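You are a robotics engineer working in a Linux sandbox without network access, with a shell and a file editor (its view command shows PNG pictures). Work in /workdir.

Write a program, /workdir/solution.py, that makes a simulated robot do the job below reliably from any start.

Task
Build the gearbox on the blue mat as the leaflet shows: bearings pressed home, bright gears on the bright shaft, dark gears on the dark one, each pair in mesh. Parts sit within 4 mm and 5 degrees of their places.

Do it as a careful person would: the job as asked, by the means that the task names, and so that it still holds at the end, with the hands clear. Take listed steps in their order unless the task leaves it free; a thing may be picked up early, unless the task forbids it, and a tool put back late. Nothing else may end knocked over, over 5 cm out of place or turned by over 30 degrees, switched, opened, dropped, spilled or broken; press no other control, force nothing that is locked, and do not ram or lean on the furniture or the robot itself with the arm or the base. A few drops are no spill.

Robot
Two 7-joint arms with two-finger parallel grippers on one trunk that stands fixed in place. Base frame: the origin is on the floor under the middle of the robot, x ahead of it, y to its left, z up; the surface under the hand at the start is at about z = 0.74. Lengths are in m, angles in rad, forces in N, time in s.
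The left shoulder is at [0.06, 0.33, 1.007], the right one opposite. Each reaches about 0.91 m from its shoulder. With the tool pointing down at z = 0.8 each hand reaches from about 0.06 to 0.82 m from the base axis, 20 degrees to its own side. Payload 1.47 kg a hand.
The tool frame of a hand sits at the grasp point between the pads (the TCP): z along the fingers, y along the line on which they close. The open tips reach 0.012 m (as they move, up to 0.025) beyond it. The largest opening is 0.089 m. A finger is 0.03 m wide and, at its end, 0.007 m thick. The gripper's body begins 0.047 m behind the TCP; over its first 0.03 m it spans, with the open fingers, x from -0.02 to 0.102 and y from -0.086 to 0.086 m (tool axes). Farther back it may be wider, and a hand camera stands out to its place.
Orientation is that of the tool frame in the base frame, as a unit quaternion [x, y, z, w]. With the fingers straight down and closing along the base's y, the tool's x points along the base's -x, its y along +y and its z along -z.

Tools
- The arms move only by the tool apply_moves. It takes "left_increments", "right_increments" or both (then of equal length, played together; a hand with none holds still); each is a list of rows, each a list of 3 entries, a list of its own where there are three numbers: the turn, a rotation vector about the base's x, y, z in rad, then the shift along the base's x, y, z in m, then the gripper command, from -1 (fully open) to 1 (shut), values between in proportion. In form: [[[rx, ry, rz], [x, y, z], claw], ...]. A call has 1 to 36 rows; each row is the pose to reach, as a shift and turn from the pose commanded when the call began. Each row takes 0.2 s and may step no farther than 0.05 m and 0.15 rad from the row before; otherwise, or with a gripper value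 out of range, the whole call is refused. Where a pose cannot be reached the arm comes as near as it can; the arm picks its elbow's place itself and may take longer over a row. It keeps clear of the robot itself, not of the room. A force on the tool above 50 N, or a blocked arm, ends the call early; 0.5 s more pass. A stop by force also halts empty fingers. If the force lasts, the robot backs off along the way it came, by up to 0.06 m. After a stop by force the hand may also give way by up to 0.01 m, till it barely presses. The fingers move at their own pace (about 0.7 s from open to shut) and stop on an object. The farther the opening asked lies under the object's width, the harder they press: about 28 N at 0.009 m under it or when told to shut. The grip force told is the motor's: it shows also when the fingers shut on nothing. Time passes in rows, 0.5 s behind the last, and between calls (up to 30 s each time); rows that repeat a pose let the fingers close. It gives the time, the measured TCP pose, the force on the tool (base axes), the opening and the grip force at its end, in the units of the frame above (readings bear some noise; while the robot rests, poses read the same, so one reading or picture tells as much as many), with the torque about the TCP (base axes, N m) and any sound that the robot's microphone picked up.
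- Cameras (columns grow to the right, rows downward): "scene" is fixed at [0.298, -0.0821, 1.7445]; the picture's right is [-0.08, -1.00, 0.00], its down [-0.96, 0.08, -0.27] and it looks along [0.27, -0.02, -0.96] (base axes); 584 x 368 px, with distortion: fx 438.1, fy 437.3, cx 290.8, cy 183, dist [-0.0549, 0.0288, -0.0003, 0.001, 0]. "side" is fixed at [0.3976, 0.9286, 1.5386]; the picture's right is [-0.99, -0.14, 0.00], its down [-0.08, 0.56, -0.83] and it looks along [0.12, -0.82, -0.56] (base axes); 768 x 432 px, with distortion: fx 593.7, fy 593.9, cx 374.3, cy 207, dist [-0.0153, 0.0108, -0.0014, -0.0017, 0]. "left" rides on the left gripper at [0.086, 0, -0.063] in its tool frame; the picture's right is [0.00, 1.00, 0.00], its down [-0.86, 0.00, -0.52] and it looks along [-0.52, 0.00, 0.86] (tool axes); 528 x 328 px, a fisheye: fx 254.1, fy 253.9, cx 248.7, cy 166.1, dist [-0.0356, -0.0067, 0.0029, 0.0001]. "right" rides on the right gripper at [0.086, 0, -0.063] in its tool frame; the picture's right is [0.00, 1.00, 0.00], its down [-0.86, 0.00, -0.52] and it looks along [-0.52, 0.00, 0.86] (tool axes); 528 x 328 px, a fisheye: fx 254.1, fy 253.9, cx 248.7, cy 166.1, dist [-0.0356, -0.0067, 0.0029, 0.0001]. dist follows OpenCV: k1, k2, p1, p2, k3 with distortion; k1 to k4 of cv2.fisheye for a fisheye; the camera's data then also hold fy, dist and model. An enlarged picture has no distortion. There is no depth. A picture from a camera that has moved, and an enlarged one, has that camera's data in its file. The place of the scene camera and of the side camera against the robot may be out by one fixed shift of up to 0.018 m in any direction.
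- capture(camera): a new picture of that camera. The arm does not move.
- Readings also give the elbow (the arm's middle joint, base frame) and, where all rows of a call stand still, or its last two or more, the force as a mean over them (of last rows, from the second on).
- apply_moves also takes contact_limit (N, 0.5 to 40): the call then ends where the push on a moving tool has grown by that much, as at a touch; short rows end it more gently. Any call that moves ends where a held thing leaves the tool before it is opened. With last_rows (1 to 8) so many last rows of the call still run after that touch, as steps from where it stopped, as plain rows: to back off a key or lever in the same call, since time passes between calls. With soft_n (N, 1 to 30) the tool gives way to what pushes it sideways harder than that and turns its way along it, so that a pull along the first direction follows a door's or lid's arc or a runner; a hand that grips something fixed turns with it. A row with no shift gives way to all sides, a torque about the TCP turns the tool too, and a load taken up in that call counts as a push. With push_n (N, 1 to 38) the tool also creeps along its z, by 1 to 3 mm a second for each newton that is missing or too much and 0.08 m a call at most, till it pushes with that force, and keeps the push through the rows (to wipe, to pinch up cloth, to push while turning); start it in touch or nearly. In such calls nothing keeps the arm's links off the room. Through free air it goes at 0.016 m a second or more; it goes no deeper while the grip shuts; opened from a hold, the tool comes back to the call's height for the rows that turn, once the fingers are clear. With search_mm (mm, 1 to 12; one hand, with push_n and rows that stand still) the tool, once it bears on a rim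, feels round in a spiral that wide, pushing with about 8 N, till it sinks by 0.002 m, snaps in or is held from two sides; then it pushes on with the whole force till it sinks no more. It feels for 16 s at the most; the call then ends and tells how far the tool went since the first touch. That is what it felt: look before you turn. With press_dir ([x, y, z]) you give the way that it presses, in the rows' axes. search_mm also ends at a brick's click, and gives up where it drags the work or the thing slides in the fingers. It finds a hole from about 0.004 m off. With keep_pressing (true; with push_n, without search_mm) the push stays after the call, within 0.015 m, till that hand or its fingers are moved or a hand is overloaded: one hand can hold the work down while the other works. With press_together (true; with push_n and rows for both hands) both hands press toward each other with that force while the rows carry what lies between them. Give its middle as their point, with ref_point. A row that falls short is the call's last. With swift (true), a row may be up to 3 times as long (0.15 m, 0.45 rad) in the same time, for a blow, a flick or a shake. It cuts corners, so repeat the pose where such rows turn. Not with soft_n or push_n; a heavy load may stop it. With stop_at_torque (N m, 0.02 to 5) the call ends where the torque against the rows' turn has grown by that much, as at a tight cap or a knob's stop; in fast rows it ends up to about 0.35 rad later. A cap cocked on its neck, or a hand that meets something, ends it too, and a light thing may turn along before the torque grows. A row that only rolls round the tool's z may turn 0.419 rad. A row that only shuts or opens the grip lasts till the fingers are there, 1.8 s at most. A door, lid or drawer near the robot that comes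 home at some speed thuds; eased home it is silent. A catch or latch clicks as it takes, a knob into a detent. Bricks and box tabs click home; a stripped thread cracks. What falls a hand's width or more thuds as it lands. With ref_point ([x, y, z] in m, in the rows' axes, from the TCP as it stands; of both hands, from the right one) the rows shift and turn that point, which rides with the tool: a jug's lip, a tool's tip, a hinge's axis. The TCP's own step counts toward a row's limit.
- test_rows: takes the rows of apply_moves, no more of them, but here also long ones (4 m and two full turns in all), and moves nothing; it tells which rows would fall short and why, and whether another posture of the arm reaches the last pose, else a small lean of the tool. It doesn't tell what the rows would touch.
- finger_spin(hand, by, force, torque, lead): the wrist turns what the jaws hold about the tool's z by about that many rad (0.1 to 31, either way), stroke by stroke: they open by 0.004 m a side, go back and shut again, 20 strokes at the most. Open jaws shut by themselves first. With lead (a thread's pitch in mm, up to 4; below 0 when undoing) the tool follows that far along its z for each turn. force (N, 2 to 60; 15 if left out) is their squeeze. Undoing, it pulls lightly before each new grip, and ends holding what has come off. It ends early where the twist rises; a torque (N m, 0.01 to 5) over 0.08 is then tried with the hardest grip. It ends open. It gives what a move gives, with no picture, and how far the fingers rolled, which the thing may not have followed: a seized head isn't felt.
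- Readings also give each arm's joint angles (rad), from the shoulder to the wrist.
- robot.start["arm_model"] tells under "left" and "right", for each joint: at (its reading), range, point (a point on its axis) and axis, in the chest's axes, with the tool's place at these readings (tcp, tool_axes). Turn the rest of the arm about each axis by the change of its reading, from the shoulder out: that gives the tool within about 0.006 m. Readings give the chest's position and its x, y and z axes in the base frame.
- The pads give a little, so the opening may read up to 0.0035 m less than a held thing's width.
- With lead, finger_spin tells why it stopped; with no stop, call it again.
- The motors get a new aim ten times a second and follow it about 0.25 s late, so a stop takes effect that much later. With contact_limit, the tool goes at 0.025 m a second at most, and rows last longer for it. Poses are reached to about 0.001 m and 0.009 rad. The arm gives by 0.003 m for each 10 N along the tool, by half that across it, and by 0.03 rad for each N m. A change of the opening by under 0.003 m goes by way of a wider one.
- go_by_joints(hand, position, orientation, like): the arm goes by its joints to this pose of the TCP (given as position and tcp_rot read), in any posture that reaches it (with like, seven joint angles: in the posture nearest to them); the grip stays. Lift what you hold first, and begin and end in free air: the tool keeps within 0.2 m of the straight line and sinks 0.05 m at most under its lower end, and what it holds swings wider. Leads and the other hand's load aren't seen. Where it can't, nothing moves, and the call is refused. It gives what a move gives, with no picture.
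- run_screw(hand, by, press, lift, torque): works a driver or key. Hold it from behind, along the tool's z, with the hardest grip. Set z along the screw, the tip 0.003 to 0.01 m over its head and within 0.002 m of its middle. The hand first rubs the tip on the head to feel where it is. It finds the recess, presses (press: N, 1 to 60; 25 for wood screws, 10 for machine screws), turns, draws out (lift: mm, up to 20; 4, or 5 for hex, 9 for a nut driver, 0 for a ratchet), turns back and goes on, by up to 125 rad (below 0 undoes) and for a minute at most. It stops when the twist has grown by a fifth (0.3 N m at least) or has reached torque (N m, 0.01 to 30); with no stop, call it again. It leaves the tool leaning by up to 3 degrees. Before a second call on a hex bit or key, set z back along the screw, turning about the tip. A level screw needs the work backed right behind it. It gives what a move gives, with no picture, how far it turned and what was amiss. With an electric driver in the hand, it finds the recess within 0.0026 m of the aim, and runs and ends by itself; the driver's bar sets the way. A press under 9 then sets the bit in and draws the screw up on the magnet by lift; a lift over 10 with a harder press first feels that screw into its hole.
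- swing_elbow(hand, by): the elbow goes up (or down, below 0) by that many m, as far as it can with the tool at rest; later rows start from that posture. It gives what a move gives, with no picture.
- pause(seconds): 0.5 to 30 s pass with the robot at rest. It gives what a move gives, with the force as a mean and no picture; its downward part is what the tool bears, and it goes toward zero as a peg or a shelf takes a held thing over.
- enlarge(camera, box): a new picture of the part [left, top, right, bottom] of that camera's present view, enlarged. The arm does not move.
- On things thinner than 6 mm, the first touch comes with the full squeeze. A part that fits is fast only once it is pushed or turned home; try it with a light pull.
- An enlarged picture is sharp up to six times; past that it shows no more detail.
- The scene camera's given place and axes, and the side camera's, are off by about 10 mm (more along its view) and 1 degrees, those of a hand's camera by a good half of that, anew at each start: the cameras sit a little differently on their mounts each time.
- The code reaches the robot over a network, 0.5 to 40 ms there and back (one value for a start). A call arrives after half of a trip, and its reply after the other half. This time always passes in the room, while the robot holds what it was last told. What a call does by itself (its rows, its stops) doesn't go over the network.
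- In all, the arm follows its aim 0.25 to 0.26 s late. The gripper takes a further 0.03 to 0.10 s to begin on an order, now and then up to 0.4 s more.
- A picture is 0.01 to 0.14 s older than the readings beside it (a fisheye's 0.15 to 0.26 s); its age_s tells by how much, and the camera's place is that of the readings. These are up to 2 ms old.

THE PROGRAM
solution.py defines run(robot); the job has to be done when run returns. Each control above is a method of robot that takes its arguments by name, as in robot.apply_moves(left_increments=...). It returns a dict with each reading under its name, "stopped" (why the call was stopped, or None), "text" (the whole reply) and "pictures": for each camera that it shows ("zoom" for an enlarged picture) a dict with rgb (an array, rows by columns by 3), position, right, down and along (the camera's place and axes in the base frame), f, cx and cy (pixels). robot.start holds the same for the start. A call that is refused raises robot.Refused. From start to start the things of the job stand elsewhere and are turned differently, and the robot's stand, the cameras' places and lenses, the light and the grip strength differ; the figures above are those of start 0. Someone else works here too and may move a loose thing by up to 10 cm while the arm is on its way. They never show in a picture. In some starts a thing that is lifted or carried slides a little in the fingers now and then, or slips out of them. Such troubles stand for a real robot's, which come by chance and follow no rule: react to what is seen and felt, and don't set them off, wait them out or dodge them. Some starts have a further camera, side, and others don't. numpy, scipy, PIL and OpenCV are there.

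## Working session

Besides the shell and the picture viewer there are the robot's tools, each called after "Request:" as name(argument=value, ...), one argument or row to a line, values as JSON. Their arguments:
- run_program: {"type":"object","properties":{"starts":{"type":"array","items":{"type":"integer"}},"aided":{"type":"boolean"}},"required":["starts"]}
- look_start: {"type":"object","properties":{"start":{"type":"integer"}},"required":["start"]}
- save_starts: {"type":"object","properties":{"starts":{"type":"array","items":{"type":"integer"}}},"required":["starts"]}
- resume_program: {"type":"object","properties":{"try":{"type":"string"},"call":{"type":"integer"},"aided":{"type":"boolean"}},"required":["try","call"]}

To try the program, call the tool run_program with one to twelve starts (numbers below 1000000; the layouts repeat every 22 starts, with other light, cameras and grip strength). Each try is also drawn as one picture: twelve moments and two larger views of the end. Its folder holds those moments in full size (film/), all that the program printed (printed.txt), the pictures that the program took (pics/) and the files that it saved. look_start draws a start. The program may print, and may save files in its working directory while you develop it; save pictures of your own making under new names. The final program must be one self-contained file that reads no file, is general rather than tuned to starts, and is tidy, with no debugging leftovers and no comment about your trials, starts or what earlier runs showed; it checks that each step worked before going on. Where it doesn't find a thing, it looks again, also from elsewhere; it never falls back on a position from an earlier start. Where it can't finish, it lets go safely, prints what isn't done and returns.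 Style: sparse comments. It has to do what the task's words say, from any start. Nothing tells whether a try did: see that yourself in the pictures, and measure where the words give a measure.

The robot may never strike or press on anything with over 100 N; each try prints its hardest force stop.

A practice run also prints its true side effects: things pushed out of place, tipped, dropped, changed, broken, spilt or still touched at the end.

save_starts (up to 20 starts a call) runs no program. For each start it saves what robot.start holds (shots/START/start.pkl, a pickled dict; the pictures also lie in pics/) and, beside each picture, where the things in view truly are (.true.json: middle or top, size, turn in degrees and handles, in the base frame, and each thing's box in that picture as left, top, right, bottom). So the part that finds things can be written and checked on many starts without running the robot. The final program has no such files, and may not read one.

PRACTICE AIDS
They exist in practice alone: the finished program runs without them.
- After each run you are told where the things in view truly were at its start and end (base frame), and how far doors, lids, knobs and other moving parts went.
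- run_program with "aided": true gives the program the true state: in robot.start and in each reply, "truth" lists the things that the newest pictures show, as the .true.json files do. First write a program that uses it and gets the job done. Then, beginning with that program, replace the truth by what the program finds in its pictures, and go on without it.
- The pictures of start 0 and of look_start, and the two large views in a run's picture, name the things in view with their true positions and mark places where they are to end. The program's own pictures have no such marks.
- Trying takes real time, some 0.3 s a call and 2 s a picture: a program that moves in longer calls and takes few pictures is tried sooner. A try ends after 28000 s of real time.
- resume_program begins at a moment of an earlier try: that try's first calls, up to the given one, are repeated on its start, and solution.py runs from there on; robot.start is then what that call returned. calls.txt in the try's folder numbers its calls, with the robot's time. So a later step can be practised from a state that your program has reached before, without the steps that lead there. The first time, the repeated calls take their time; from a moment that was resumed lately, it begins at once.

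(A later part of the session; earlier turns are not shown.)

```bash
cd /workdir; cat src/head.py src/util.py src/arm.py
```

```text
"""Builds the gearbox on the blue mat. Lengths are in m and angles in rad unless marked mm."""
import functools
import itertools
import math
import time
from dataclasses import dataclass, replace

import cv2
import numpy as np
from scipy import ndimage
from scipy.optimize import least_squares
from scipy.spatial.transform import Rotation

MM = 0.001
TABLE = 0.74
UP = np.array([0.0, 0.0, 1.0])
DOWN = np.diag([-1.0, 1.0, -1.0])


class Trouble(Exception):
    pass


def norm(v):
    return np.linalg.norm(v, axis=-1)


def unit(v):
    return v / (norm(v)[..., None] + 1e-12)


def wrap(angle, period=2 * math.pi):
    return (angle + period / 2) % period - period / 2


def turn_of(rotvec):
    return Rotation.from_rotvec(rotvec).as_matrix()


def heading(angle):
    return np.stack([np.cos(angle), np.sin(angle), 0 * np.asarray(angle)], -1)


def around(count):
    return np.arange(count) * (2 * math.pi / count)


def at_height(point, z):
    return np.array([point[0], point[1], z])


def hand_rotation(yaw, pitch=0.0):
    """Fingers down, the hand camera looking along yaw; pitch leans the fingers that way."""
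    return turn_of(np.multiply.outer(yaw, UP)) @ turn_of([0, -pitch, 0]) @ DOWN


def frame_of(axis):
    """A rotation that takes the vertical to axis."""
    return turn_of(unit(np.cross(UP, axis + [1e-9, 0, 0])) * math.acos(np.clip(axis[2], -1, 1)))
FULL_OPENING = 0.0888


def tip_length(opening):
    return np.interp(opening, [0, 0.015, 0.03, 0.045, 0.06, 0.075, 0.0888],
                     [0.0244, 0.0252, 0.0251, 0.0236, 0.0212, 0.0173, 0.0123])


@functools.lru_cache(maxsize=256)
def hand_balls(opening):
    """The hand as balls (x, y, z, radius) in the tool frame."""
    gap, tip = opening / 2 / MM, tip_length(opening) / MM
    knuckle = np.interp(2 * gap, [0, 22, 45, 89], [52, 62, 71, 86])
    balls = []
    for y in (gap + 0.5, gap + 7):
        balls += [(x, y, tip, 0) for x in np.linspace(-13, 13, 7)]
        balls += [(x, y, tip - up, 0) for x in (-15, 15) for up in (2, 8, 16, 28, 40)]
    balls += [(x, gap + 12, tip - up, 0) for x in (-10, -3.5, 3.5, 10) for up in (8, 22)]
    balls += [(x, gap + 8 + s * (knuckle - gap - 18), -18 - s * 34, 10) for x in (-4, 4) for s in (0, 0.35, 0.7, 1)]
    balls += [(x, y, -53, 6) for x in (-15, -5, 5, 15) for y in (5, 15, 25, 36, 47)]
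    balls += [(0, y, z, r) for y in (10, 32) for z, r in ((-78, 27), (-105, 31), (-132, 36))]
    balls += [(x, -y, z, r) for x, y, z, r in balls]
    balls += [(-38, 0, -92, 23), (-38, 0, -112, 23), (90, 0, -68, 20), (72, 0, -82, 11), (54, 0, -96, 11)]
    return np.array(balls) * MM


def placed(balls, positions, rotations):
    return positions[..., None, :] + balls[:, :3] @ np.swapaxes(rotations, -1, -2)


class Arm:
    """Moves one arm by dead reckoning from the commanded pose, and takes its pictures."""

    def __init__(self, robot, side, bench):
        start = robot.start
        self.robot, self.side, self.bench = robot, side, bench
        self.kinematics = Kinematics(start["arm_model"][side], np.array(start["chest position"]), np.array(start["chest axes"]))
        self.camera = Camera()
        self.lens = start["pictures"][side]
        self.reply, self.heard = start, ""
        self.opening = FULL_OPENING
        self.held = self.held_look = None
        self.width = 0.0
        self.other = None
        self.calibrated = self.parked = False
        self.bias, self.skew = np.zeros(3), np.eye(3)
        self.moved_at = self.hover_height = 0.0
        self.adopt_reading()

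    def read(self, name):
        return np.array(self.reply[f"{self.side}_{name}"])

    def pose(self):
        """The commanded pose, corrected by the last picture's own pose."""
        return self.position + self.bias, self.skew @ self.rotation

    def load(self):
        return self.held.carried(*self.pose())

    def pinches(self):
        return self.read("grip_width") > self.opening + 0.002

    def adopt_reading(self):
        self.position, self.rotation = self.read("position"), Rotation.from_quat(self.read("tcp_rot")).as_matrix()

    def call(self, control, **arguments):
        reply = control(**arguments)
        self.heard += " ".join(line for line in reply["text"].splitlines() if line.startswith("heard"))
        return reply

    def act(self, control, **arguments):
        self.reply = self.call(control, **arguments)
        self.moved_at, self.parked = time.process_time(), False
        if self.reply["stopped"]:
            self.adopt_reading()
        return self.reply["stopped"]

    def send(self, poses, **options):
        claw = float(np.clip(1 - 2 * self.opening / FULL_OPENING, -1, 1))
        rows = [[list(map(float, turn)), list(map(float, shift)), claw] for turn, shift in poses]
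        self.position, self.rotation = self.position + poses[-1][1], turn_of(poses[-1][0]) @ self.rotation
        return self.act(self.robot.apply_moves, **{f"{self.side}_increments": rows}, **options)

    def slide(self, *legs, **options):
        """Runs along legs, each a shift or a (shift, row length); gives why it was stopped, if so."""
        stops = [np.zeros(3)]
        for leg in legs:
            shift, step = leg if isinstance(leg, tuple) else (leg, 0.03)
            stops += list(np.linspace(stops[-1], stops[-1] + shift, max(1, math.ceil(norm(shift) / step)) + 1)[1:])
        return self.send([(np.zeros(3), stop) for stop in stops[1:]], **options)

    def make_good(self):
        """Goes on by what the tool has fallen short, as it does at a long reach."""
        short = self.pose()[0] - self.read("position")
        if 0.003 < norm(short) < 0.01:
            trace("short", short * 1e3, self.read("joint angles"))
            self.bias = self.bias - short
            self.slide(short, contact_limit=6)

    def back_to_hover(self, *first_legs):
        rise = self.hover_height - self.position[2] - sum(leg[0][2] for leg in first_legs)
        return self.slide(*first_legs, rise * UP, contact_limit=20) if rise > 0.002 else None

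    def set_opening(self, opening):
        if abs(opening - self.opening) > 1e-4:
            self.opening = opening
            self.slide(np.zeros(3))

    def balls(self):
        hand = hand_balls(round(max(self.opening, float(self.read("grip_width"))), 3))
        return hand if self.held is None else np.concatenate([hand, self.held.balls()])

    def body(self, joints, hand):
        positions, rotations, links = self.kinematics.forward(joints)
        return np.concatenate([links, placed(hand, positions, rotations)], 1), np.concatenate([LINK_RADII, hand[:, 3]])

    def strain(self, joints):
        """A cost for links that come near to something and for a stretched elbow; endless where they touch."""
        clearance = (self.bench.gap(self.kinematics.forward(joints)[2]) - LINK_RADII).min(1)
        return np.where(clearance > 0.012, 25 * np.maximum(0.04 - clearance, 0) + 6 * np.maximum(0.95 - joints[:, 3], 0), np.inf)

    def postures(self, position, rotation, near=None, pull=0.15):
        """Joint angles for a pose that keep the links clear, the plainest first, and their costs."""
        joints, swings = self.kinematics.postures(position, rotation)
        if not len(joints):
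            return joints, swings
        cost = abs(swings) + 0.3 * abs(joints[:, 2]) + np.maximum(abs(joints[:, 0]) - 1.7, 0) + self.strain(joints)
        if near is not None:
            cost = cost + pull * abs(joints - near).sum(1)
        order = np.argsort(cost)[:np.isfinite(cost).sum()]
        return joints[order], cost[order]

    def stroke(self, position, rotation, rise):
        """A posture at rise above a pose from which the tool can go straight down to it, and its cost."""
        high, costs = (values[:10] for values in self.postures(position + rise * UP, rotation))
        if not len(high):
            return None, math.inf
        low = self.kinematics.slid(high, -rise * UP)
        sound = self.kinematics.allows(low) & (abs(low - high).max(1) < 0.15 + 4 * rise)
        costs = np.where(sound, costs + np.maximum(self.strain(low) - self.strain(high), 0), np.inf)
        return high[costs.argmin()], costs.min()

    def path_is_clear(self, begin, end, hand, other):
        share = np.linspace(0, 1, 12 + int(abs(end - begin).max() * 16))[:, None]
        joints = begin + share * (end - begin)
        path = self.kinematics.forward(joints)[0]
        if norm(path - path[0] - share * (path[-1] - path[0])).max() > 0.16 or path[:, 2].min() < path[[0, -1], 2].min() - 0.03:
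            return False
        centres, radii = self.body(joints, hand)
        gaps = self.bench.gap(centres) - radii
        large = radii > 0.009
        apart = (norm(centres[:, large, None] - other[0]) - other[1]).min(2) - radii[large]
        return all((gap.min(0) > np.minimum(margin, np.minimum(gap[0], gap[-1]) - 0.003)).all()
                   for gap, margin in ((gaps, 0.012), (apart, 0.05))) and apart[-1].min() > 0.02 and gaps[-1].min() > 0

    def route(self, position, rotation, like=None):
        """Postures to pass through on the way to a pose, or None. A load is carried no higher than it has to be."""
        here, hand = self.read("joint angles"), self.balls()
        centres, radii = self.other.body(self.other.read("joint angles")[None], self.other.balls())
        other = centres[0, radii > 0.009], radii[radii > 0.009]
        goals = (self.postures(position, rotation, here) if like is None else self.postures(position, rotation, like, 3))[0][:2]
        shoulder, climb = self.kinematics.points[0], position[2] - self.position[2]
        low_ways = [([share], (0, -share * climb)) for share in (0.8, 0.65, 0.5, 0.35) if self.held is not None and climb > 0.03]
        detours = (0, 0.06), (0.05, 0.08), (0.03, 0.15), (0.15, 0.1), (0.25, 0.15)
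        ways = [*low_ways, ([], (0, 0)), *itertools.product(([0.5], [0], [1], [0, 1], [0, 0.5, 1]), detours)]
        for (shares, (pull, rise)), goal in itertools.product(ways, goals):
            route = [here]
            for share in shares:
                joints = here + share * (goal - here)
                via, turned = (value[0] for value in self.kinematics.forward(joints[None])[:2])
                inward = at_height(shoulder, via[2]) - via + [0, 0.3 if self.side == "right" else 0, 0]
                route += list(self.postures(via + pull * unit(inward) + rise * UP, turned, joints, 1)[0][:1])
            route.append(goal)
            if len(route) > len(shares[:1]) + 1 and all(self.path_is_clear(a, b, hand, other) for a, b in zip(route, route[1:])):
                return route[1:]
        return self.roundabout(here, goals, hand, other) if len(goals) else None

    def roundabout(self, here, goals, hand, other):
        """Grows random routes from both ends till two of them can be joined."""
        random, trees = np.random.default_rng(0), ([[here]], [[goal] for goal in goals])
        for turn in range(800):
            own, opposite = trees[turn % 2], trees[1 - turn % 2]
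            branch = own[random.integers(len(own))]
            via = branch[-1] + random.random() * (0.35 * random.normal(size=7) + random.random() * (opposite[0][0] - branch[-1]))
            centres, radii = self.body(via[None], hand)
            roomy = self.kinematics.allows(via[None])[0] and (self.bench.gap(centres) - radii).min() > 0.015
            if roomy and self.path_is_clear(branch[-1], via, hand, other):
                own.append(branch + [via])
                nearest = min(opposite, key=lambda each: norm(each[-1] - via))
                route = (own[-1] + nearest[::-1])[::-1 if turn % 2 else 1]
                if all(self.path_is_clear(a, b, hand, other) for a, b in [(via, nearest[-1]), route[-2:]]):
                    trace("roundabout", turn, len(route))
                    return route[1:]
        return None

    def go(self, joints, pose=None, halvings=3):
        position, rotation = pose or (value[0] for value in self.kinematics.forward(joints[None])[:2])
        try:
            stopped = self.act(self.robot.go_by_joints, hand=self.side, position=position.tolist(),
                               orientation=Rotation.from_matrix(rotation).as_quat().tolist(), like=joints.tolist())
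        except self.robot.Refused as refusal:
            trace("refused", halvings, self.read("joint angles"), joints, refusal)
            if not halvings:
                raise Trouble(f"the {self.side} arm found no way") from refusal
            self.go((self.read("joint angles") + joints) / 2, None, halvings - 1)
            self.go(joints, (position, rotation), halvings - 1)
            return
        if stopped:
            raise Trouble(f"the {self.side} arm was stopped on its way: {stopped}")
        self.position, self.rotation = position, rotation

    def eased(self, route):
        """The route in short stages, so that a load never moves fast."""
        stages = []
        for begin, end in zip([self.read("joint angles")] + route, route):
            length = norm(np.diff(self.kinematics.forward(np.linspace(begin, end, 6))[0], axis=0)).sum()
            stages += list(np.linspace(begin, end, 2 + int(max(length / 0.045, abs(end - begin).max() / 0.8)))[1:])
        return stages

    def follow(self, route, position, rotation):
        self.hover_height = 0.0
        for joints in (route if self.held is None else self.eased(route))[:-1]:
            self.go(joints)
        self.go(route[-1], (position, rotation))

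    def travel(self, position, rotation, like=None):
        route = self.route(position, rotation, like)
        if route is None:
            raise Trouble(f"no clear way for the {self.side} arm")
        self.follow(route, position, rotation)

    def hover(self, stroke):
        self.travel(stroke.position + stroke.rise * UP, stroke.rotation, stroke.joints)
        self.hover_height = self.position[2]

    def picture(self, target=None, radius=None):
        """The whole view, or the part of it within radius of target, enlarged."""
        time.sleep(max(0.0, 0.3 - (time.process_time() - self.moved_at)))
        self.moved_at = -math.inf
        if target is None:
            data = self.call(self.robot.capture, camera=self.side)["pictures"][self.side]
        else:
            right, down, along = CAMERA_AXES @ self.rotation.T
            place = self.position + self.rotation @ CAMERA_PLACE
            lens = Picture(dict(self.lens, position=place, right=right, down=down, along=along), self.camera)
            half = np.clip(lens.focus[0] * math.atan(radius / norm(target - lens.eye)), 24, lens.size.min() / 2)
            middle = np.clip(lens.project(target), half, lens.size - half)
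            box = np.round([*(middle - half), *(middle + half)]).tolist()
            data = self.call(self.robot.enlarge, camera=self.side, box=box)["pictures"]["zoom"]
        picture = Picture(data, self.camera, float(self.read("grip_width")))
        position, rotation = picture.tool()
        self.bias, self.skew = position - self.position, rotation @ self.rotation.T
        return picture

    def view(self, target, radius, distance, unlike=(), without=None, pitches=(0.0, -0.25, 0.25, 0.5)):
        """Takes the camera to a clear sight of target, away from the eyes in unlike; None if it can't."""
        hand, yaws = self.balls(), around(16) + 0.2
        rotations = np.concatenate([hand_rotation(yaws, pitch) for pitch in pitches])
        rays = rotations @ [-0.276, 0, 0.961]
        eyes = target - distance * rays
        positions = eyes - rotations @ CAMERA_PLACE
        face = UP if without is None or without.kind.slender else without.axis
        costs = 3 * (1 - abs(rays @ face)) + norm(positions - self.position) + 0.1 * norm(rotations[..., 0] - self.rotation[:, 0])
        costs += sum(1.5 * np.exp(-(norm(unit(target - other) - rays) / 0.4) ** 2) for other in unlike)
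        costs += 3 * self.bench.hidden(target + 0.007 * heading(around(4))[:, None], eyes, without).mean(0)
        clear = (self.bench.gap(placed(hand, positions, rotations)) - hand[:, 3]).min(1) > 0.02
        options = []
        for index in np.argsort(costs):
            if clear[index] and len(options) < 8:
                options += [(costs[index] + 0.5 * cost, index) for cost in self.postures(positions[index], rotations[index])[1][:1]]
        for _, index in sorted(options)[:4]:
            route = self.route(positions[index], rotations[index])
            if route:
                self.follow(route, positions[index], rotations[index])
                return self.picture(target, radius)
        return None
```

```bash
cd /workdir; cat src/case.py src/parts.py src/bench.py
```

```text
# The case in mm: origin on the table under the bright shaft, the dark shaft toward -y.
RIM, FLOOR, UNDERSIDE = 54, 38, 17
BRIGHT_SEAT, DARK_SEAT, DRUM_HOLE, SPINDLE_HOLE = (0, 0), (0, -39.74), (50.1, -15.05), (27.4, -78.9)
DOWEL_HOLES = ((-41.08, 24.11), (55.2, -100.47))
BOLT_HOLES = ((33.03, 108.24), (-20.99, 108.22), (55.09, 66.21), (-43.06, 66.21), (66.15, 14.12), (78.22, -50.08),
              (12.06, -112.47), (-32.1, -82.28), (-51.21, -28.07))
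RIM_HOLES = [(*hole, 5.05) for hole in DOWEL_HOLES] + [(*hole, 2.84) for hole in BOLT_HOLES]
CRANK = (5.9, 68.3)
CHAMBER = np.array([(*BRIGHT_SEAT, 26.5), (*DARK_SEAT, 42), (*SPINDLE_HOLE, 28), (*DRUM_HOLE, 23)])
CLAMPS = (72.6, -62.4)


class Frame:
    """Something that stands on the table; pose is its x, y, z and yaw. Its own places are in mm."""

    def __init__(self, pose):
        self.pose = np.array(pose)
        self.turn = turn_of(self.pose[3] * UP)

    def spot(self, place, height=0):
        return self.pose[:3] + self.turn @ [*place, height] * MM

    def lay(self, points, tangents):
        return self.pose[:3] + points @ self.turn.T * MM, tangents @ self.turn.T

    def local(self, points):
        return np.moveaxis((points - self.pose[:3]) @ self.turn / MM, -1, 0)


def rim_holes():
    return [circle(np.array([x, y, RIM]), radius, 24) for x, y, radius in RIM_HOLES]


def chamber_corners(grown=0.0):
    outward = heading(around(360))
    widest = CHAMBER[(outward[:, :2] @ CHAMBER[:, :2].T + CHAMBER[:, 2]).argmax(1)]
    return widest[:, :2] + (widest[:, 2:] + grown) * outward[:, :2]


def rim_outline():
    corners = np.concatenate([chamber_corners(), chamber_corners()[:1]])
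    length = np.concatenate([[0], np.cumsum(norm(np.diff(corners, axis=0)))])
    stops = np.linspace(0, length[-1], 160, endpoint=False)
    wall = np.stack([*(np.interp(stops, length, column) for column in corners.T), np.full(160, RIM)], 1)
    crank = circle(np.array([*CRANK, RIM]), 38.7, 100)
    return joined([(wall, unit(np.roll(wall, -1, 0) - np.roll(wall, 1, 0))), crank, *rim_holes()])


class CaseShape:
    """Distances in plan (mm) to the case's walls, its body, the clamps' bolts and their bars."""
    HALF, STEP = 190, 0.5

    def __init__(self):
        x, y, _ = np.moveaxis(square_grid(0, self.HALF, self.STEP), -1, 0)

        def disc(place, radius):
            return np.hypot(x - place[0], y - place[1]) < radius

        def inside(corners):
            cells = np.round((corners[:, ::-1] + self.HALF) / self.STEP * 16).astype(np.int32)
            return cv2.fillPoly(np.zeros(x.shape, np.uint8), [cells], 1, shift=4) > 0

        body = inside(chamber_corners(6.5)) | disc(CRANK, 45.3) | ((abs(x - 5.7) < 30.5) & (abs(y - 100) < 18.5))
        body |= np.any([disc(hole, 7.3) for hole in BOLT_HOLES] + [disc(hole, 10.4) for hole in DOWEL_HOLES], 0)
        body = self.signed(self.signed(body) < 10) < -10
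        bars = np.any([(abs(x - 10) < 84) & (abs(y - at) < 17.5) for at in CLAMPS], 0)
        bolts = np.any([disc((end, at), 9.5) for at in CLAMPS for end in (-62, 85.5)], 0)
        layers = body & ~inside(chamber_corners()) & ~disc(CRANK, 38.7), body, bolts, bars
        self.distances = np.dstack([self.signed(layer) for layer in layers]).astype(np.float32)
        self.tops, self.bottoms = np.array([RIM, FLOOR, 27, UNDERSIDE]), np.array([UNDERSIDE, UNDERSIDE, 0, -9])

    def signed(self, mask):
        return (ndimage.distance_transform_edt(~mask) - ndimage.distance_transform_edt(mask) + mask - 0.5) * self.STEP

    def at(self, x, y):
        last = len(self.distances) - 1
        return self.distances[tuple(np.clip(np.round((v + self.HALF) / self.STEP), 0, last).astype(int) for v in (x, y))]


def locate(pictures, outline, middle, span, step, yaws):
    """The best fit of an outline (mm, on few levels) within span of middle: its score and frame."""
    points, tangents = outline
    cells, best = square_grid(middle[:3], span, step), (-1, None)
    fields = {level: cv2.GaussianBlur(sum(each.plan_edges(cells + level * MM * UP) for each in pictures), (0, 0), 1.0)
              for level in set(points[:, 2])}
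    for yaw in yaws:
        turn, score = turn_of(yaw * UP), 0
        for level, field in fields.items():
            on = points[:, 2] == level
            score = score + match(field, points[on] @ turn.T * MM, tangents[on] @ turn.T, step) * on.mean()
        cell = np.unravel_index(score.argmax(), score.shape)
        if score[cell] > best[0]:
            best = score[cell], Frame([*cells[cell], yaw])
    return best


def settle(pictures, outline, frame, reaches):
    """The frame moved and turned on the table till its outline lies on the pictures' edges."""
    def moved(change):
        return Frame(frame.pose + np.insert(change, 2, 0))

    return moved(fit_edges(pictures, lambda change, _: moved(change).lay(*outline), np.zeros(3), np.array([0.02, 0.02, 0.1]), reaches))


def hole_pixel(picture, points, tangents):
    shifts = square_grid(0, 0.004, 0.0004).reshape(-1, 1, 3)
    guess = shifts[picture.edge_support(points + shifts, tangents).mean(1).argmax(), 0]
    outward = unit(points - points.mean(0))
    x, y, _ = fit_edges([picture], lambda v, _: (points + v * [1, 1, 0] + v[2] * outward, tangents), guess, np.full(3, 0.003), (3, 2))
    pixel = picture.project(points.mean(0) + [x, y, 0])
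    return pixel if picture.shows(pixel, 16) else pixel * np.nan


def calibrate(pictures, case):
    """Fits a hand camera's mount to pictures of the rim's holes. Gives the case, and how many holes fit in each."""
    camera, poses = pictures[0].camera, [(picture.place, picture.axes) for picture in pictures]
    guess = np.concatenate([np.zeros(6), case.pose, np.zeros(6 * len(pictures))])
    spread = np.array([0.006] * 3 + [0.012] * 3 + [0.02, 0.02, 0.001, 0.1] + ([0.0003] * 3 + [0.001] * 3) * len(pictures))
    centres = np.array([(x, y, RIM) for x, y, _ in RIM_HOLES])
    sights = []
    for picture in pictures:
        seen = locate([picture], rim_outline(), case.pose, 0.16, 0.001, case.pose[3] + np.arange(-0.07, 0.08, 0.02))[1]
        sights.append([hole_pixel(picture, *seen.lay(*hole)) for hole in rim_holes()])

    def gaps(values):
        camera.mount = values[:6]
        for picture, (place, axes), error in zip(pictures, poses, values[10:].reshape(-1, 6)):
            picture.place, picture.axes = place + error[:3], axes @ turn_of(error[3:])
        points = Frame(values[6:10]).lay(centres, centres)[0]
        return np.array([picture.project(points) for picture in pictures]) - sights

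    def misfit(values, scale):
        return np.concatenate([softened(np.nan_to_num(gaps(values)).ravel() / scale), (values - guess) / spread])

    values = guess
    for scale in (20, 2, 0.25):
        values = least_squares(misfit, values, x_scale=spread, args=[scale]).x
    case = Frame(values[6:10])
    floor = case.lay(*circle(np.array([35, -48, FLOOR]), 12))[0]
    camera.grey = np.median(np.concatenate([each.sample(each.smooth, each.project(floor)) for each in pictures]), 0)
    return case, (norm(gaps(values)) < 0.7).sum(1)
@dataclass(frozen=True)
class Kind:
    """A turned part, in mm."""
    name: str
    stack: tuple  # (radius, top) of its cylinders from the foot up
    marks: tuple  # (radius, height) of its round edges, the one to look for first
    colour: str
    paint: tuple  # (radius, height) of circles of that colour; a third one lies just outside it
    holds: tuple  # (radius, height of the finger tips) of the ways to hold it, the best first
    teeth: int = 0
    details: tuple = ()  # more edges, seen only from close by

    @property
    def height(self):
        return self.stack[-1][1]

    @property
    def radius(self):
        return max(self.stack)[0]

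    @property
    def slender(self):
        return self.height > 1.9 * self.radius

    @property
    def long(self):
        """The others are alike at both ends."""
        return self.height > 40

    @property
    def lying_tilt(self):
        return math.pi / 2 + (2.5 / (self.height - 23) if (9, 23) in self.stack else 0)

    def cylinders(self):
        return [(radius, low, top) for (radius, top), low in zip(self.stack, [0] + [top for _, top in self.stack])]

    def ride(self, tilt):
        """The height of its centre when it touches a table at that tilt."""
        return max(radius * math.sin(tilt) + (self.height / 2 - end) * math.cos(tilt)
                   for radius, *ends in self.cylinders() for end in ends) * MM


def band(inner, outer, level):
    return (0.7 * inner + 0.3 * outer, level), (0.3 * inner + 0.7 * outer, level), (outer + 1.4, level)


def gear(name, teeth, colour, hub, ring):
    tip = 0.9 * teeth + 1.8
    return Kind(name, ((hub, 2), (tip, 10), (hub, 12)), ((ring, 10.1), (hub, 10.1), (6.8, 11.5)), colour,
                band(hub, ring, 10.1), ((tip - 0.2, 2.5), (tip - 0.2, 4), (tip - 0.2, 5.5)), teeth)


def shaft(name, stub, length, colour):
    return Kind(name, ((6, stub), (9, 23), (6.5, length)), ((4.6, length), (6.5, length - 2.3), (9, 23), (9, stub), (5.2, 0.5)), colour,
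                ((2.5, length),), ((6.5, length - 24), (6.5, length - 14)))


BEARING = Kind("bearing", ((14, 10),), ((11.75, 9.3), (8.1, 9.6), (13.8, 9.7), (6.1, 9.4)), "seal", band(8.2, 11.75, 9.3),
               ((14, 4.5), (14, 5.5)))
COLLAR = Kind("collar", ((11, 9),), ((11, 8.3), (6.6, 8.3)), "gold", band(6.6, 11, 9), ((11, 2.5), (11, 4.5)),
              details=((10.35, 9), (7.3, 9)))
DOWEL = Kind("dowel", ((5, 20),), ((5, 19.15), (3.15, 19.15), (5, 0.6)), "steel", ((4.1, 19.7),), ((5, 11), (5, 14)),
             details=((4.3, 20), (3.85, 20)))
DRUM = Kind("shift drum", ((6, 16), (16, 70), (7, 84)), ((16, 69.3), (6.2, 84), (16, 16.7), (5.6, 0.3)), "steel", ((3, 84), (13.5, 70)),
            ((16, 51), (16, 60), (7, 73)), details=((15.3, 70), (7, 83.2)))
BRIGHT_SHAFT, DARK_SHAFT = shaft("bright shaft", 20, 102, "steel"), shaft("dark shaft", 20, 92, "dark")
SPINDLE = shaft("spindle", 16, 62, "gold")
PINION = replace(gear("kick pinion", 22, "gold", 9.9, 15.4), paint=band(6.6, 9.4, 12))
BRIGHT_GEARS = (replace(gear("bright red gear", 13, "seal", 9, 9), marks=((8.85, 12), (7.35, 12), (6.6, 11.3)), paint=band(7.35, 8.85, 12)),
                gear("bright yellow gear", 17, "gold", 9.3, 12.8), gear("bright green gear", 20, "green", 9.3, 14.75),
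                gear("bright blue gear", 23, "blue", 10.4, 15.8))
DARK_GEARS = (gear("dark red gear", 31, "red", 14.4, 20), gear("dark yellow gear", 27, "gold", 12.4, 18),
              gear("dark green gear", 24, "green", 10.9, 16.45), gear("dark blue gear", 21, "blue", 9.3, 14.9))
SIGHT_STEP = math.radians(5)
KIT = [BEARING, COLLAR, DOWEL] * 2 + [DRUM, BRIGHT_SHAFT, DARK_SHAFT, SPINDLE, PINION, *BRIGHT_GEARS, *DARK_GEARS]


def slab_gap(*beyond):
    """Distance to a solid, from how far a point lies beyond each of its square-set faces."""
    return np.sqrt(sum(np.maximum(v, 0) ** 2 for v in beyond)) + np.minimum(functools.reduce(np.maximum, beyond), 0)


@dataclass(eq=False)
class Part:
    kind: Kind
    foot: np.ndarray
    axis: np.ndarray
    sights: tuple = ()

    @property
    def score(self):
        return np.mean([score for score, _ in self.sights])

    @property
    def sure(self):
        enough = 1 if not self.kind.slender and self.score > 0.45 else 2
        return not self.upright or (len(self.sights) >= enough and self.score > 0.33)

    @property
    def upright(self):
        return self.axis[2] > 0.8

    @property
    def centre(self):
        return self.at(self.kind.height / 2)

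    def at(self, height):
        return self.foot + height * MM * self.axis

    def moved(self, shift, turn=(0, 0, 0)):
        axis = turn_of(turn) @ self.axis
        return replace(self, foot=self.centre + shift - axis * self.kind.height / 2 * MM, axis=axis)

    def carried(self, position, rotation):
        return Part(self.kind, position + rotation @ self.foot, rotation @ self.axis)

    def relative(self, position, rotation):
        return Part(self.kind, (self.foot - position) @ rotation, self.axis @ rotation)

    def differs(self, other):
        return norm(self.centre - other.centre) > 0.0015 or norm(self.axis - other.axis) > (0.02 if self.kind.long else 0.04)

    def gap(self, points):
        offset = (points - self.foot) / MM
        along = offset @ self.axis
        out = np.sqrt(np.maximum((offset ** 2).sum(-1) - along ** 2, 0))
        gaps = [slab_gap(out - radius, abs(along - (low + top) / 2) - (top - low) / 2) for radius, low, top in self.kind.cylinders()]
        return np.min(gaps, 0) * MM

    def ring(self, radius, height, count=32):
        axes, (points, tangents) = frame_of(self.axis).T, circle(height * UP, radius, count)
        return self.foot + points @ axes * MM, tangents @ axes

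    def balls(self):
        if not self.kind.slender:
            rim = self.ring(self.kind.radius - 5, self.kind.height / 2, 12)[0]
            return np.column_stack([rim, np.full(12, self.kind.height / 2 * MM)])
        return np.array([(*self.at(height), radius * MM) for radius, low, top in self.kind.cylinders()
                         for height in np.arange(low + min(radius, (top - low) / 2), top, radius)])

    def flipped(self):
        return replace(self, foot=self.at(self.kind.height), axis=-self.axis)

    def skin(self):
        return np.concatenate([self.ring(radius, height, 16)[0] for radius, low, top in self.kind.cylinders()
                               for height in np.linspace(low, top, 2 + int(top - low) // 8)])

    def outline(self, eye, close=False):
        """Its edges' points, tangents and sides as in edge_pattern; also for a batch of poses."""
        points, tangents, sides = edge_pattern(self.kind, close)
        across = unit(np.cross(self.axis, eye - self.centre + 1e-6))
        axes = np.stack(np.broadcast_arrays(np.cross(across, self.axis), across, self.axis), -2)
        points = self.foot[..., None, :] + points @ axes * MM
        angles = np.arccos(np.clip((unit(eye - points) * self.axis[..., None, :]).sum(-1), -1, 1))
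        return points, tangents @ axes, sides[np.round(angles / SIGHT_STEP).astype(int), np.arange(sides.shape[1])]


@functools.lru_cache(maxsize=None)
def edge_pattern(kind, close):
    """A kind's edges, x toward the eye; and at each angle of sight the side (0 to 3) of its image that each bounds, -1 if hidden."""
    marks = [(*mark, 0) for mark in kind.marks] + [(*mark, 0 if close else 0.77) for mark in kind.details]
    marks += [(kind.radius - 1.2, 10, 0.96)] * bool(kind.teeth)
    marks += [(radius, kind.height - height, max(least, 0.77)) for radius, height, least in marks if not kind.long]
    pieces = [(*circle(height * UP, radius), np.full(32, least)) for radius, height, least in marks]
    for (radius, low, top), side in itertools.product(kind.cylinders(), (-1, 1)):
        count = int(top - low) // (2 if kind.long else 1)
        least = np.resize([0.1, 0.6, 0.35, 0.85] if kind.slender else [0.77], count)
        pieces.append((*segment([0, side * radius, low], [0, side * radius, top], count), least))
    points, tangents, least = joined(pieces)
    sides, solid, offsets = [], Part(kind, np.zeros(3), UP), points - kind.height / 2 * UP
    for angle in np.arange(0, math.pi + SIGHT_STEP / 2, SIGHT_STEP):
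        sight, upward = np.array([math.sin(angle), 0, math.cos(angle)]), np.array([-math.cos(angle), 0, math.sin(angle)])
        shown = solid.gap((points[:, None] + np.arange(2, 90, 3)[:, None] * sight) * MM).min(1) > -0.0004
        shown &= (math.sin(min(angle, math.pi / 2)) >= least) & ((abs(tangents @ sight) < 0.78) | (tangents[:, 2] > 0.5))
        shown &= kind.slender or math.sin(angle) < 0.98 or norm(points[:, :2]) > kind.radius - 1.5
        side = np.where(abs(tangents @ upward) > abs(tangents[:, 1]), offsets[:, 1] > 0, 2 + (offsets @ upward > 0))
        sides.append(np.where(shown, side, -1))
    return points, tangents, np.array(sides)
MAT_HALF, MAT_FROM_CASE = (260, 375), (106, -5.5)
LEAFLET_HALF, LEAFLET_TOP, LEAFLET_FROM_CASE = 210, (148, 257), (173, 1.5)
RACK_HALF, RACK_STEPS = 95, ((-40, 0, 10), (0, 43, 25))
RACK_HOLES = [(21.5, y, 25, 6.5) for y in (-70.5, -20.5, 24.5, 70)] + [(-22.5, y, 10, 5.7) for y in (-0.5, 48.5)]
NEIGHBOURS = ((-205, 20, 403, 22), (-205, 20, 425, 55), (-260, 260, 590, 130), (50, 260, 470, 280))  # left of the mat: x, x, y, top
RAY_STOPS = np.concatenate([np.arange(2, 130, 4), np.arange(130, 260, 15)]) * MM


def sight_lines(points, eye):
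    way = (eye - points)[..., None, :]
    return points[..., None, :] + way * np.minimum(RAY_STOPS / norm(way), 1)[..., None]


def mat_outline():
    return polygon([(a * MAT_HALF[0], b * MAT_HALF[1], 0) for a, b in ((-1, -1), (-1, 1), (1, 1), (1, -1))], 10)


def leaflet_outline():
    back, top = LEAFLET_TOP
    return polygon([(0, -LEAFLET_HALF, 3), (0, LEAFLET_HALF, 3), (back, LEAFLET_HALF, top), (back, -LEAFLET_HALF, top)], 6)


def rack_outline():
    steps = [polygon([(near, -RACK_HALF, top), (near, RACK_HALF, top), (far, RACK_HALF, top), (far, -RACK_HALF, top)], 4)
             for near, far, top in RACK_STEPS]
    return joined(steps + [circle(np.array(hole[:3]), hole[3], 16) for hole in RACK_HOLES])


class Bench:
    """What stands on the table, as far as it is known."""

    def __init__(self):
        self.shape = CaseShape()
        self.case = self.mat = self.leaflet = self.rack = None
        self.loose, self.fitted = [], []
        self.surveyed = False
        self.lifts = [0.0]  # how much higher the case has looked from close by

    def set_case(self, case):
        self.case = case
        self.mat, self.leaflet = (Frame([*case.spot(place), case.pose[3]]) for place in (MAT_FROM_CASE, LEAFLET_FROM_CASE))

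    def room_gap(self, points, board=500):
        x, y, z = self.mat.local(points)
        gaps = [MAT_HALF[0] + 13 - x, y + MAT_HALF[1] + 13]
        gaps += [slab_gap(np.maximum(near - x, x - far), edge - y, z - top) for near, far, edge, top in NEIGHBOURS]
        x, y, z = self.leaflet.local(points)
        back, top = LEAFLET_TOP
        face = (z * back - (x + 3) * top) / math.hypot(back, top)
        return np.min([*gaps, slab_gap(np.max([face, -face - board, z - top - 5], 0), abs(y) - LEAFLET_HALF - 2)], 0) * MM

    def fixture_gap(self, points):
        x, y, z = self.case.local(points)
        gaps = slab_gap(self.shape.at(x, y), np.maximum(z[..., None] - self.shape.tops, self.shape.bottoms - z[..., None])).min(-1)
        if self.rack:
            x, y, z = self.rack.local(points)
            for near, far, top in RACK_STEPS:
                gaps = np.minimum(gaps, slab_gap(np.maximum(near - x, x - far), abs(y) - RACK_HALF, z - top))
        return gaps * MM

    def footing_gap(self, points, without=None):
        """Distance from each point to the table or the nearest fixture or part, exact up to 0.06."""
        gaps = np.minimum(points[..., 2] - self.case.pose[2], 0.12)
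        low = points[..., 2] < TABLE + 0.2
        near = points[low]
        if len(near):
            least, (first, last) = self.fixture_gap(near), (near.min(0), near.max(0))
            for part in self.loose + self.fitted:
                if part is not without and norm(part.centre - np.clip(part.centre, first, last)) < 0.12:
                    close = abs(near - part.centre).max(1) < 0.12
                    least[close] = np.minimum(least[close], part.gap(near[close]))
            gaps[low] = np.minimum(gaps[low], least)
        return gaps

    def solid_gap(self, points, without=None, board=10):
        """As footing_gap, also to the walls and the leaflet, whose thickness is board."""
        return np.minimum(self.footing_gap(points, without), self.room_gap(points, board))

    def gap(self, points, without=None):
        """As solid_gap, but keeping out from behind the leaflet, and high over what has not been looked at."""
        x, y, z = np.moveaxis(points, -1, 0)
        if self.case is None:
            return np.min([z - TABLE - 0.12, y + 0.47, np.maximum(0.73 - x, z - TABLE - 0.28)], 0)
        return np.minimum(self.solid_gap(points, without, 500), 0.12 if self.surveyed else z - TABLE - 0.11)

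    def hidden(self, points, eye, without=None):
        return (self.solid_gap(sight_lines(points, eye), without) < -0.0004).any(-1)

    def support(self, points):
        """Height (mm) of the level that a loose part would stand on at each place; nan where none could."""
        x, y, _ = self.case.local(points)
        inside = self.shape.at(x, y) < -2
        height = np.where(inside[..., :3].any(-1), np.nan, inside[..., 3] * UNDERSIDE)
        if self.rack:
            x, y, _ = self.rack.local(points)
            for near, _, top in RACK_STEPS:
                height[(near + 3 < x) & (x < RACK_STEPS[1][1] - 3) & (abs(y) < RACK_HALF - 3)] = top
        height[self.room_gap(points * [1, 1, 0] + (TABLE + 0.008) * UP) < 0] = np.nan
        return height

    def rack_places(self, kind):
        return [Part(kind, self.rack.spot((x, y), top - 20), UP) for x, y, top, _ in RACK_HOLES if top > 20 and self.rack]

    def in_case(self, points):
        return self.shape.at(*self.case.local(points)[:2])[..., 1] <= 0

    def skyline(self, point):
        """The top of what stands in the case, for a point in it; else of the table."""
        if not self.in_case(point):
            return self.case.pose[2]
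        return max([self.case.spot((0, 0), RIM)[2]] + [part.at(part.kind.height)[2] for part in self.fitted])

    def free_spot(self, radius, near):
        """Where there is room in front of the case, on the side of near."""
        middle = self.case.spot((-115, np.clip(self.case.local(near)[1], -120, 130)))
        cells = square_grid(middle, 0.16, 0.01).reshape(-1, 3)
        cells = cells[(self.mat.local(cells)[0] > -MAT_HALF[0] - 50) & (self.support(cells) == 0)]
        room = np.min([self.fixture_gap(cells + 0.008 * UP)] + [part.gap(cells + 0.008 * UP) for part in self.loose], 0)
        return cells[(np.minimum(room - radius, 0.04) - 0.12 * norm(cells - middle)).argmax()]

    def rests(self, part):
        """Ways to put a part down for a better hold, each with its cost. Let go at a tilt, it settles by itself."""
        kind = part.kind
        rests = [(1.5 * kind.long, Part(kind, self.free_spot(kind.radius * MM, part.centre), UP))]
        spot = self.free_spot(max(kind.radius, kind.height / 2) * MM, part.centre)
        tilts = [(0.35, 1), (0.7, 1.5), (1.0, 2)]
        if kind.slender:
            tilts = [(0.15, 3 if kind.long else 0.6), (0.6, 7), (1.1, 6), (kind.lying_tilt, 2)]
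        for (tilt, cost), way in itertools.product(tilts, heading(around(12))):
            axis = math.sin(tilt) * way + math.cos(tilt) * UP
            rest = Part(kind, spot + kind.ride(tilt) * UP - axis * kind.height / 2 * MM, axis)
            rests.append((cost + (tilt > 1.5) * norm(way - heading(-2.6)), rest))
        return rests
```

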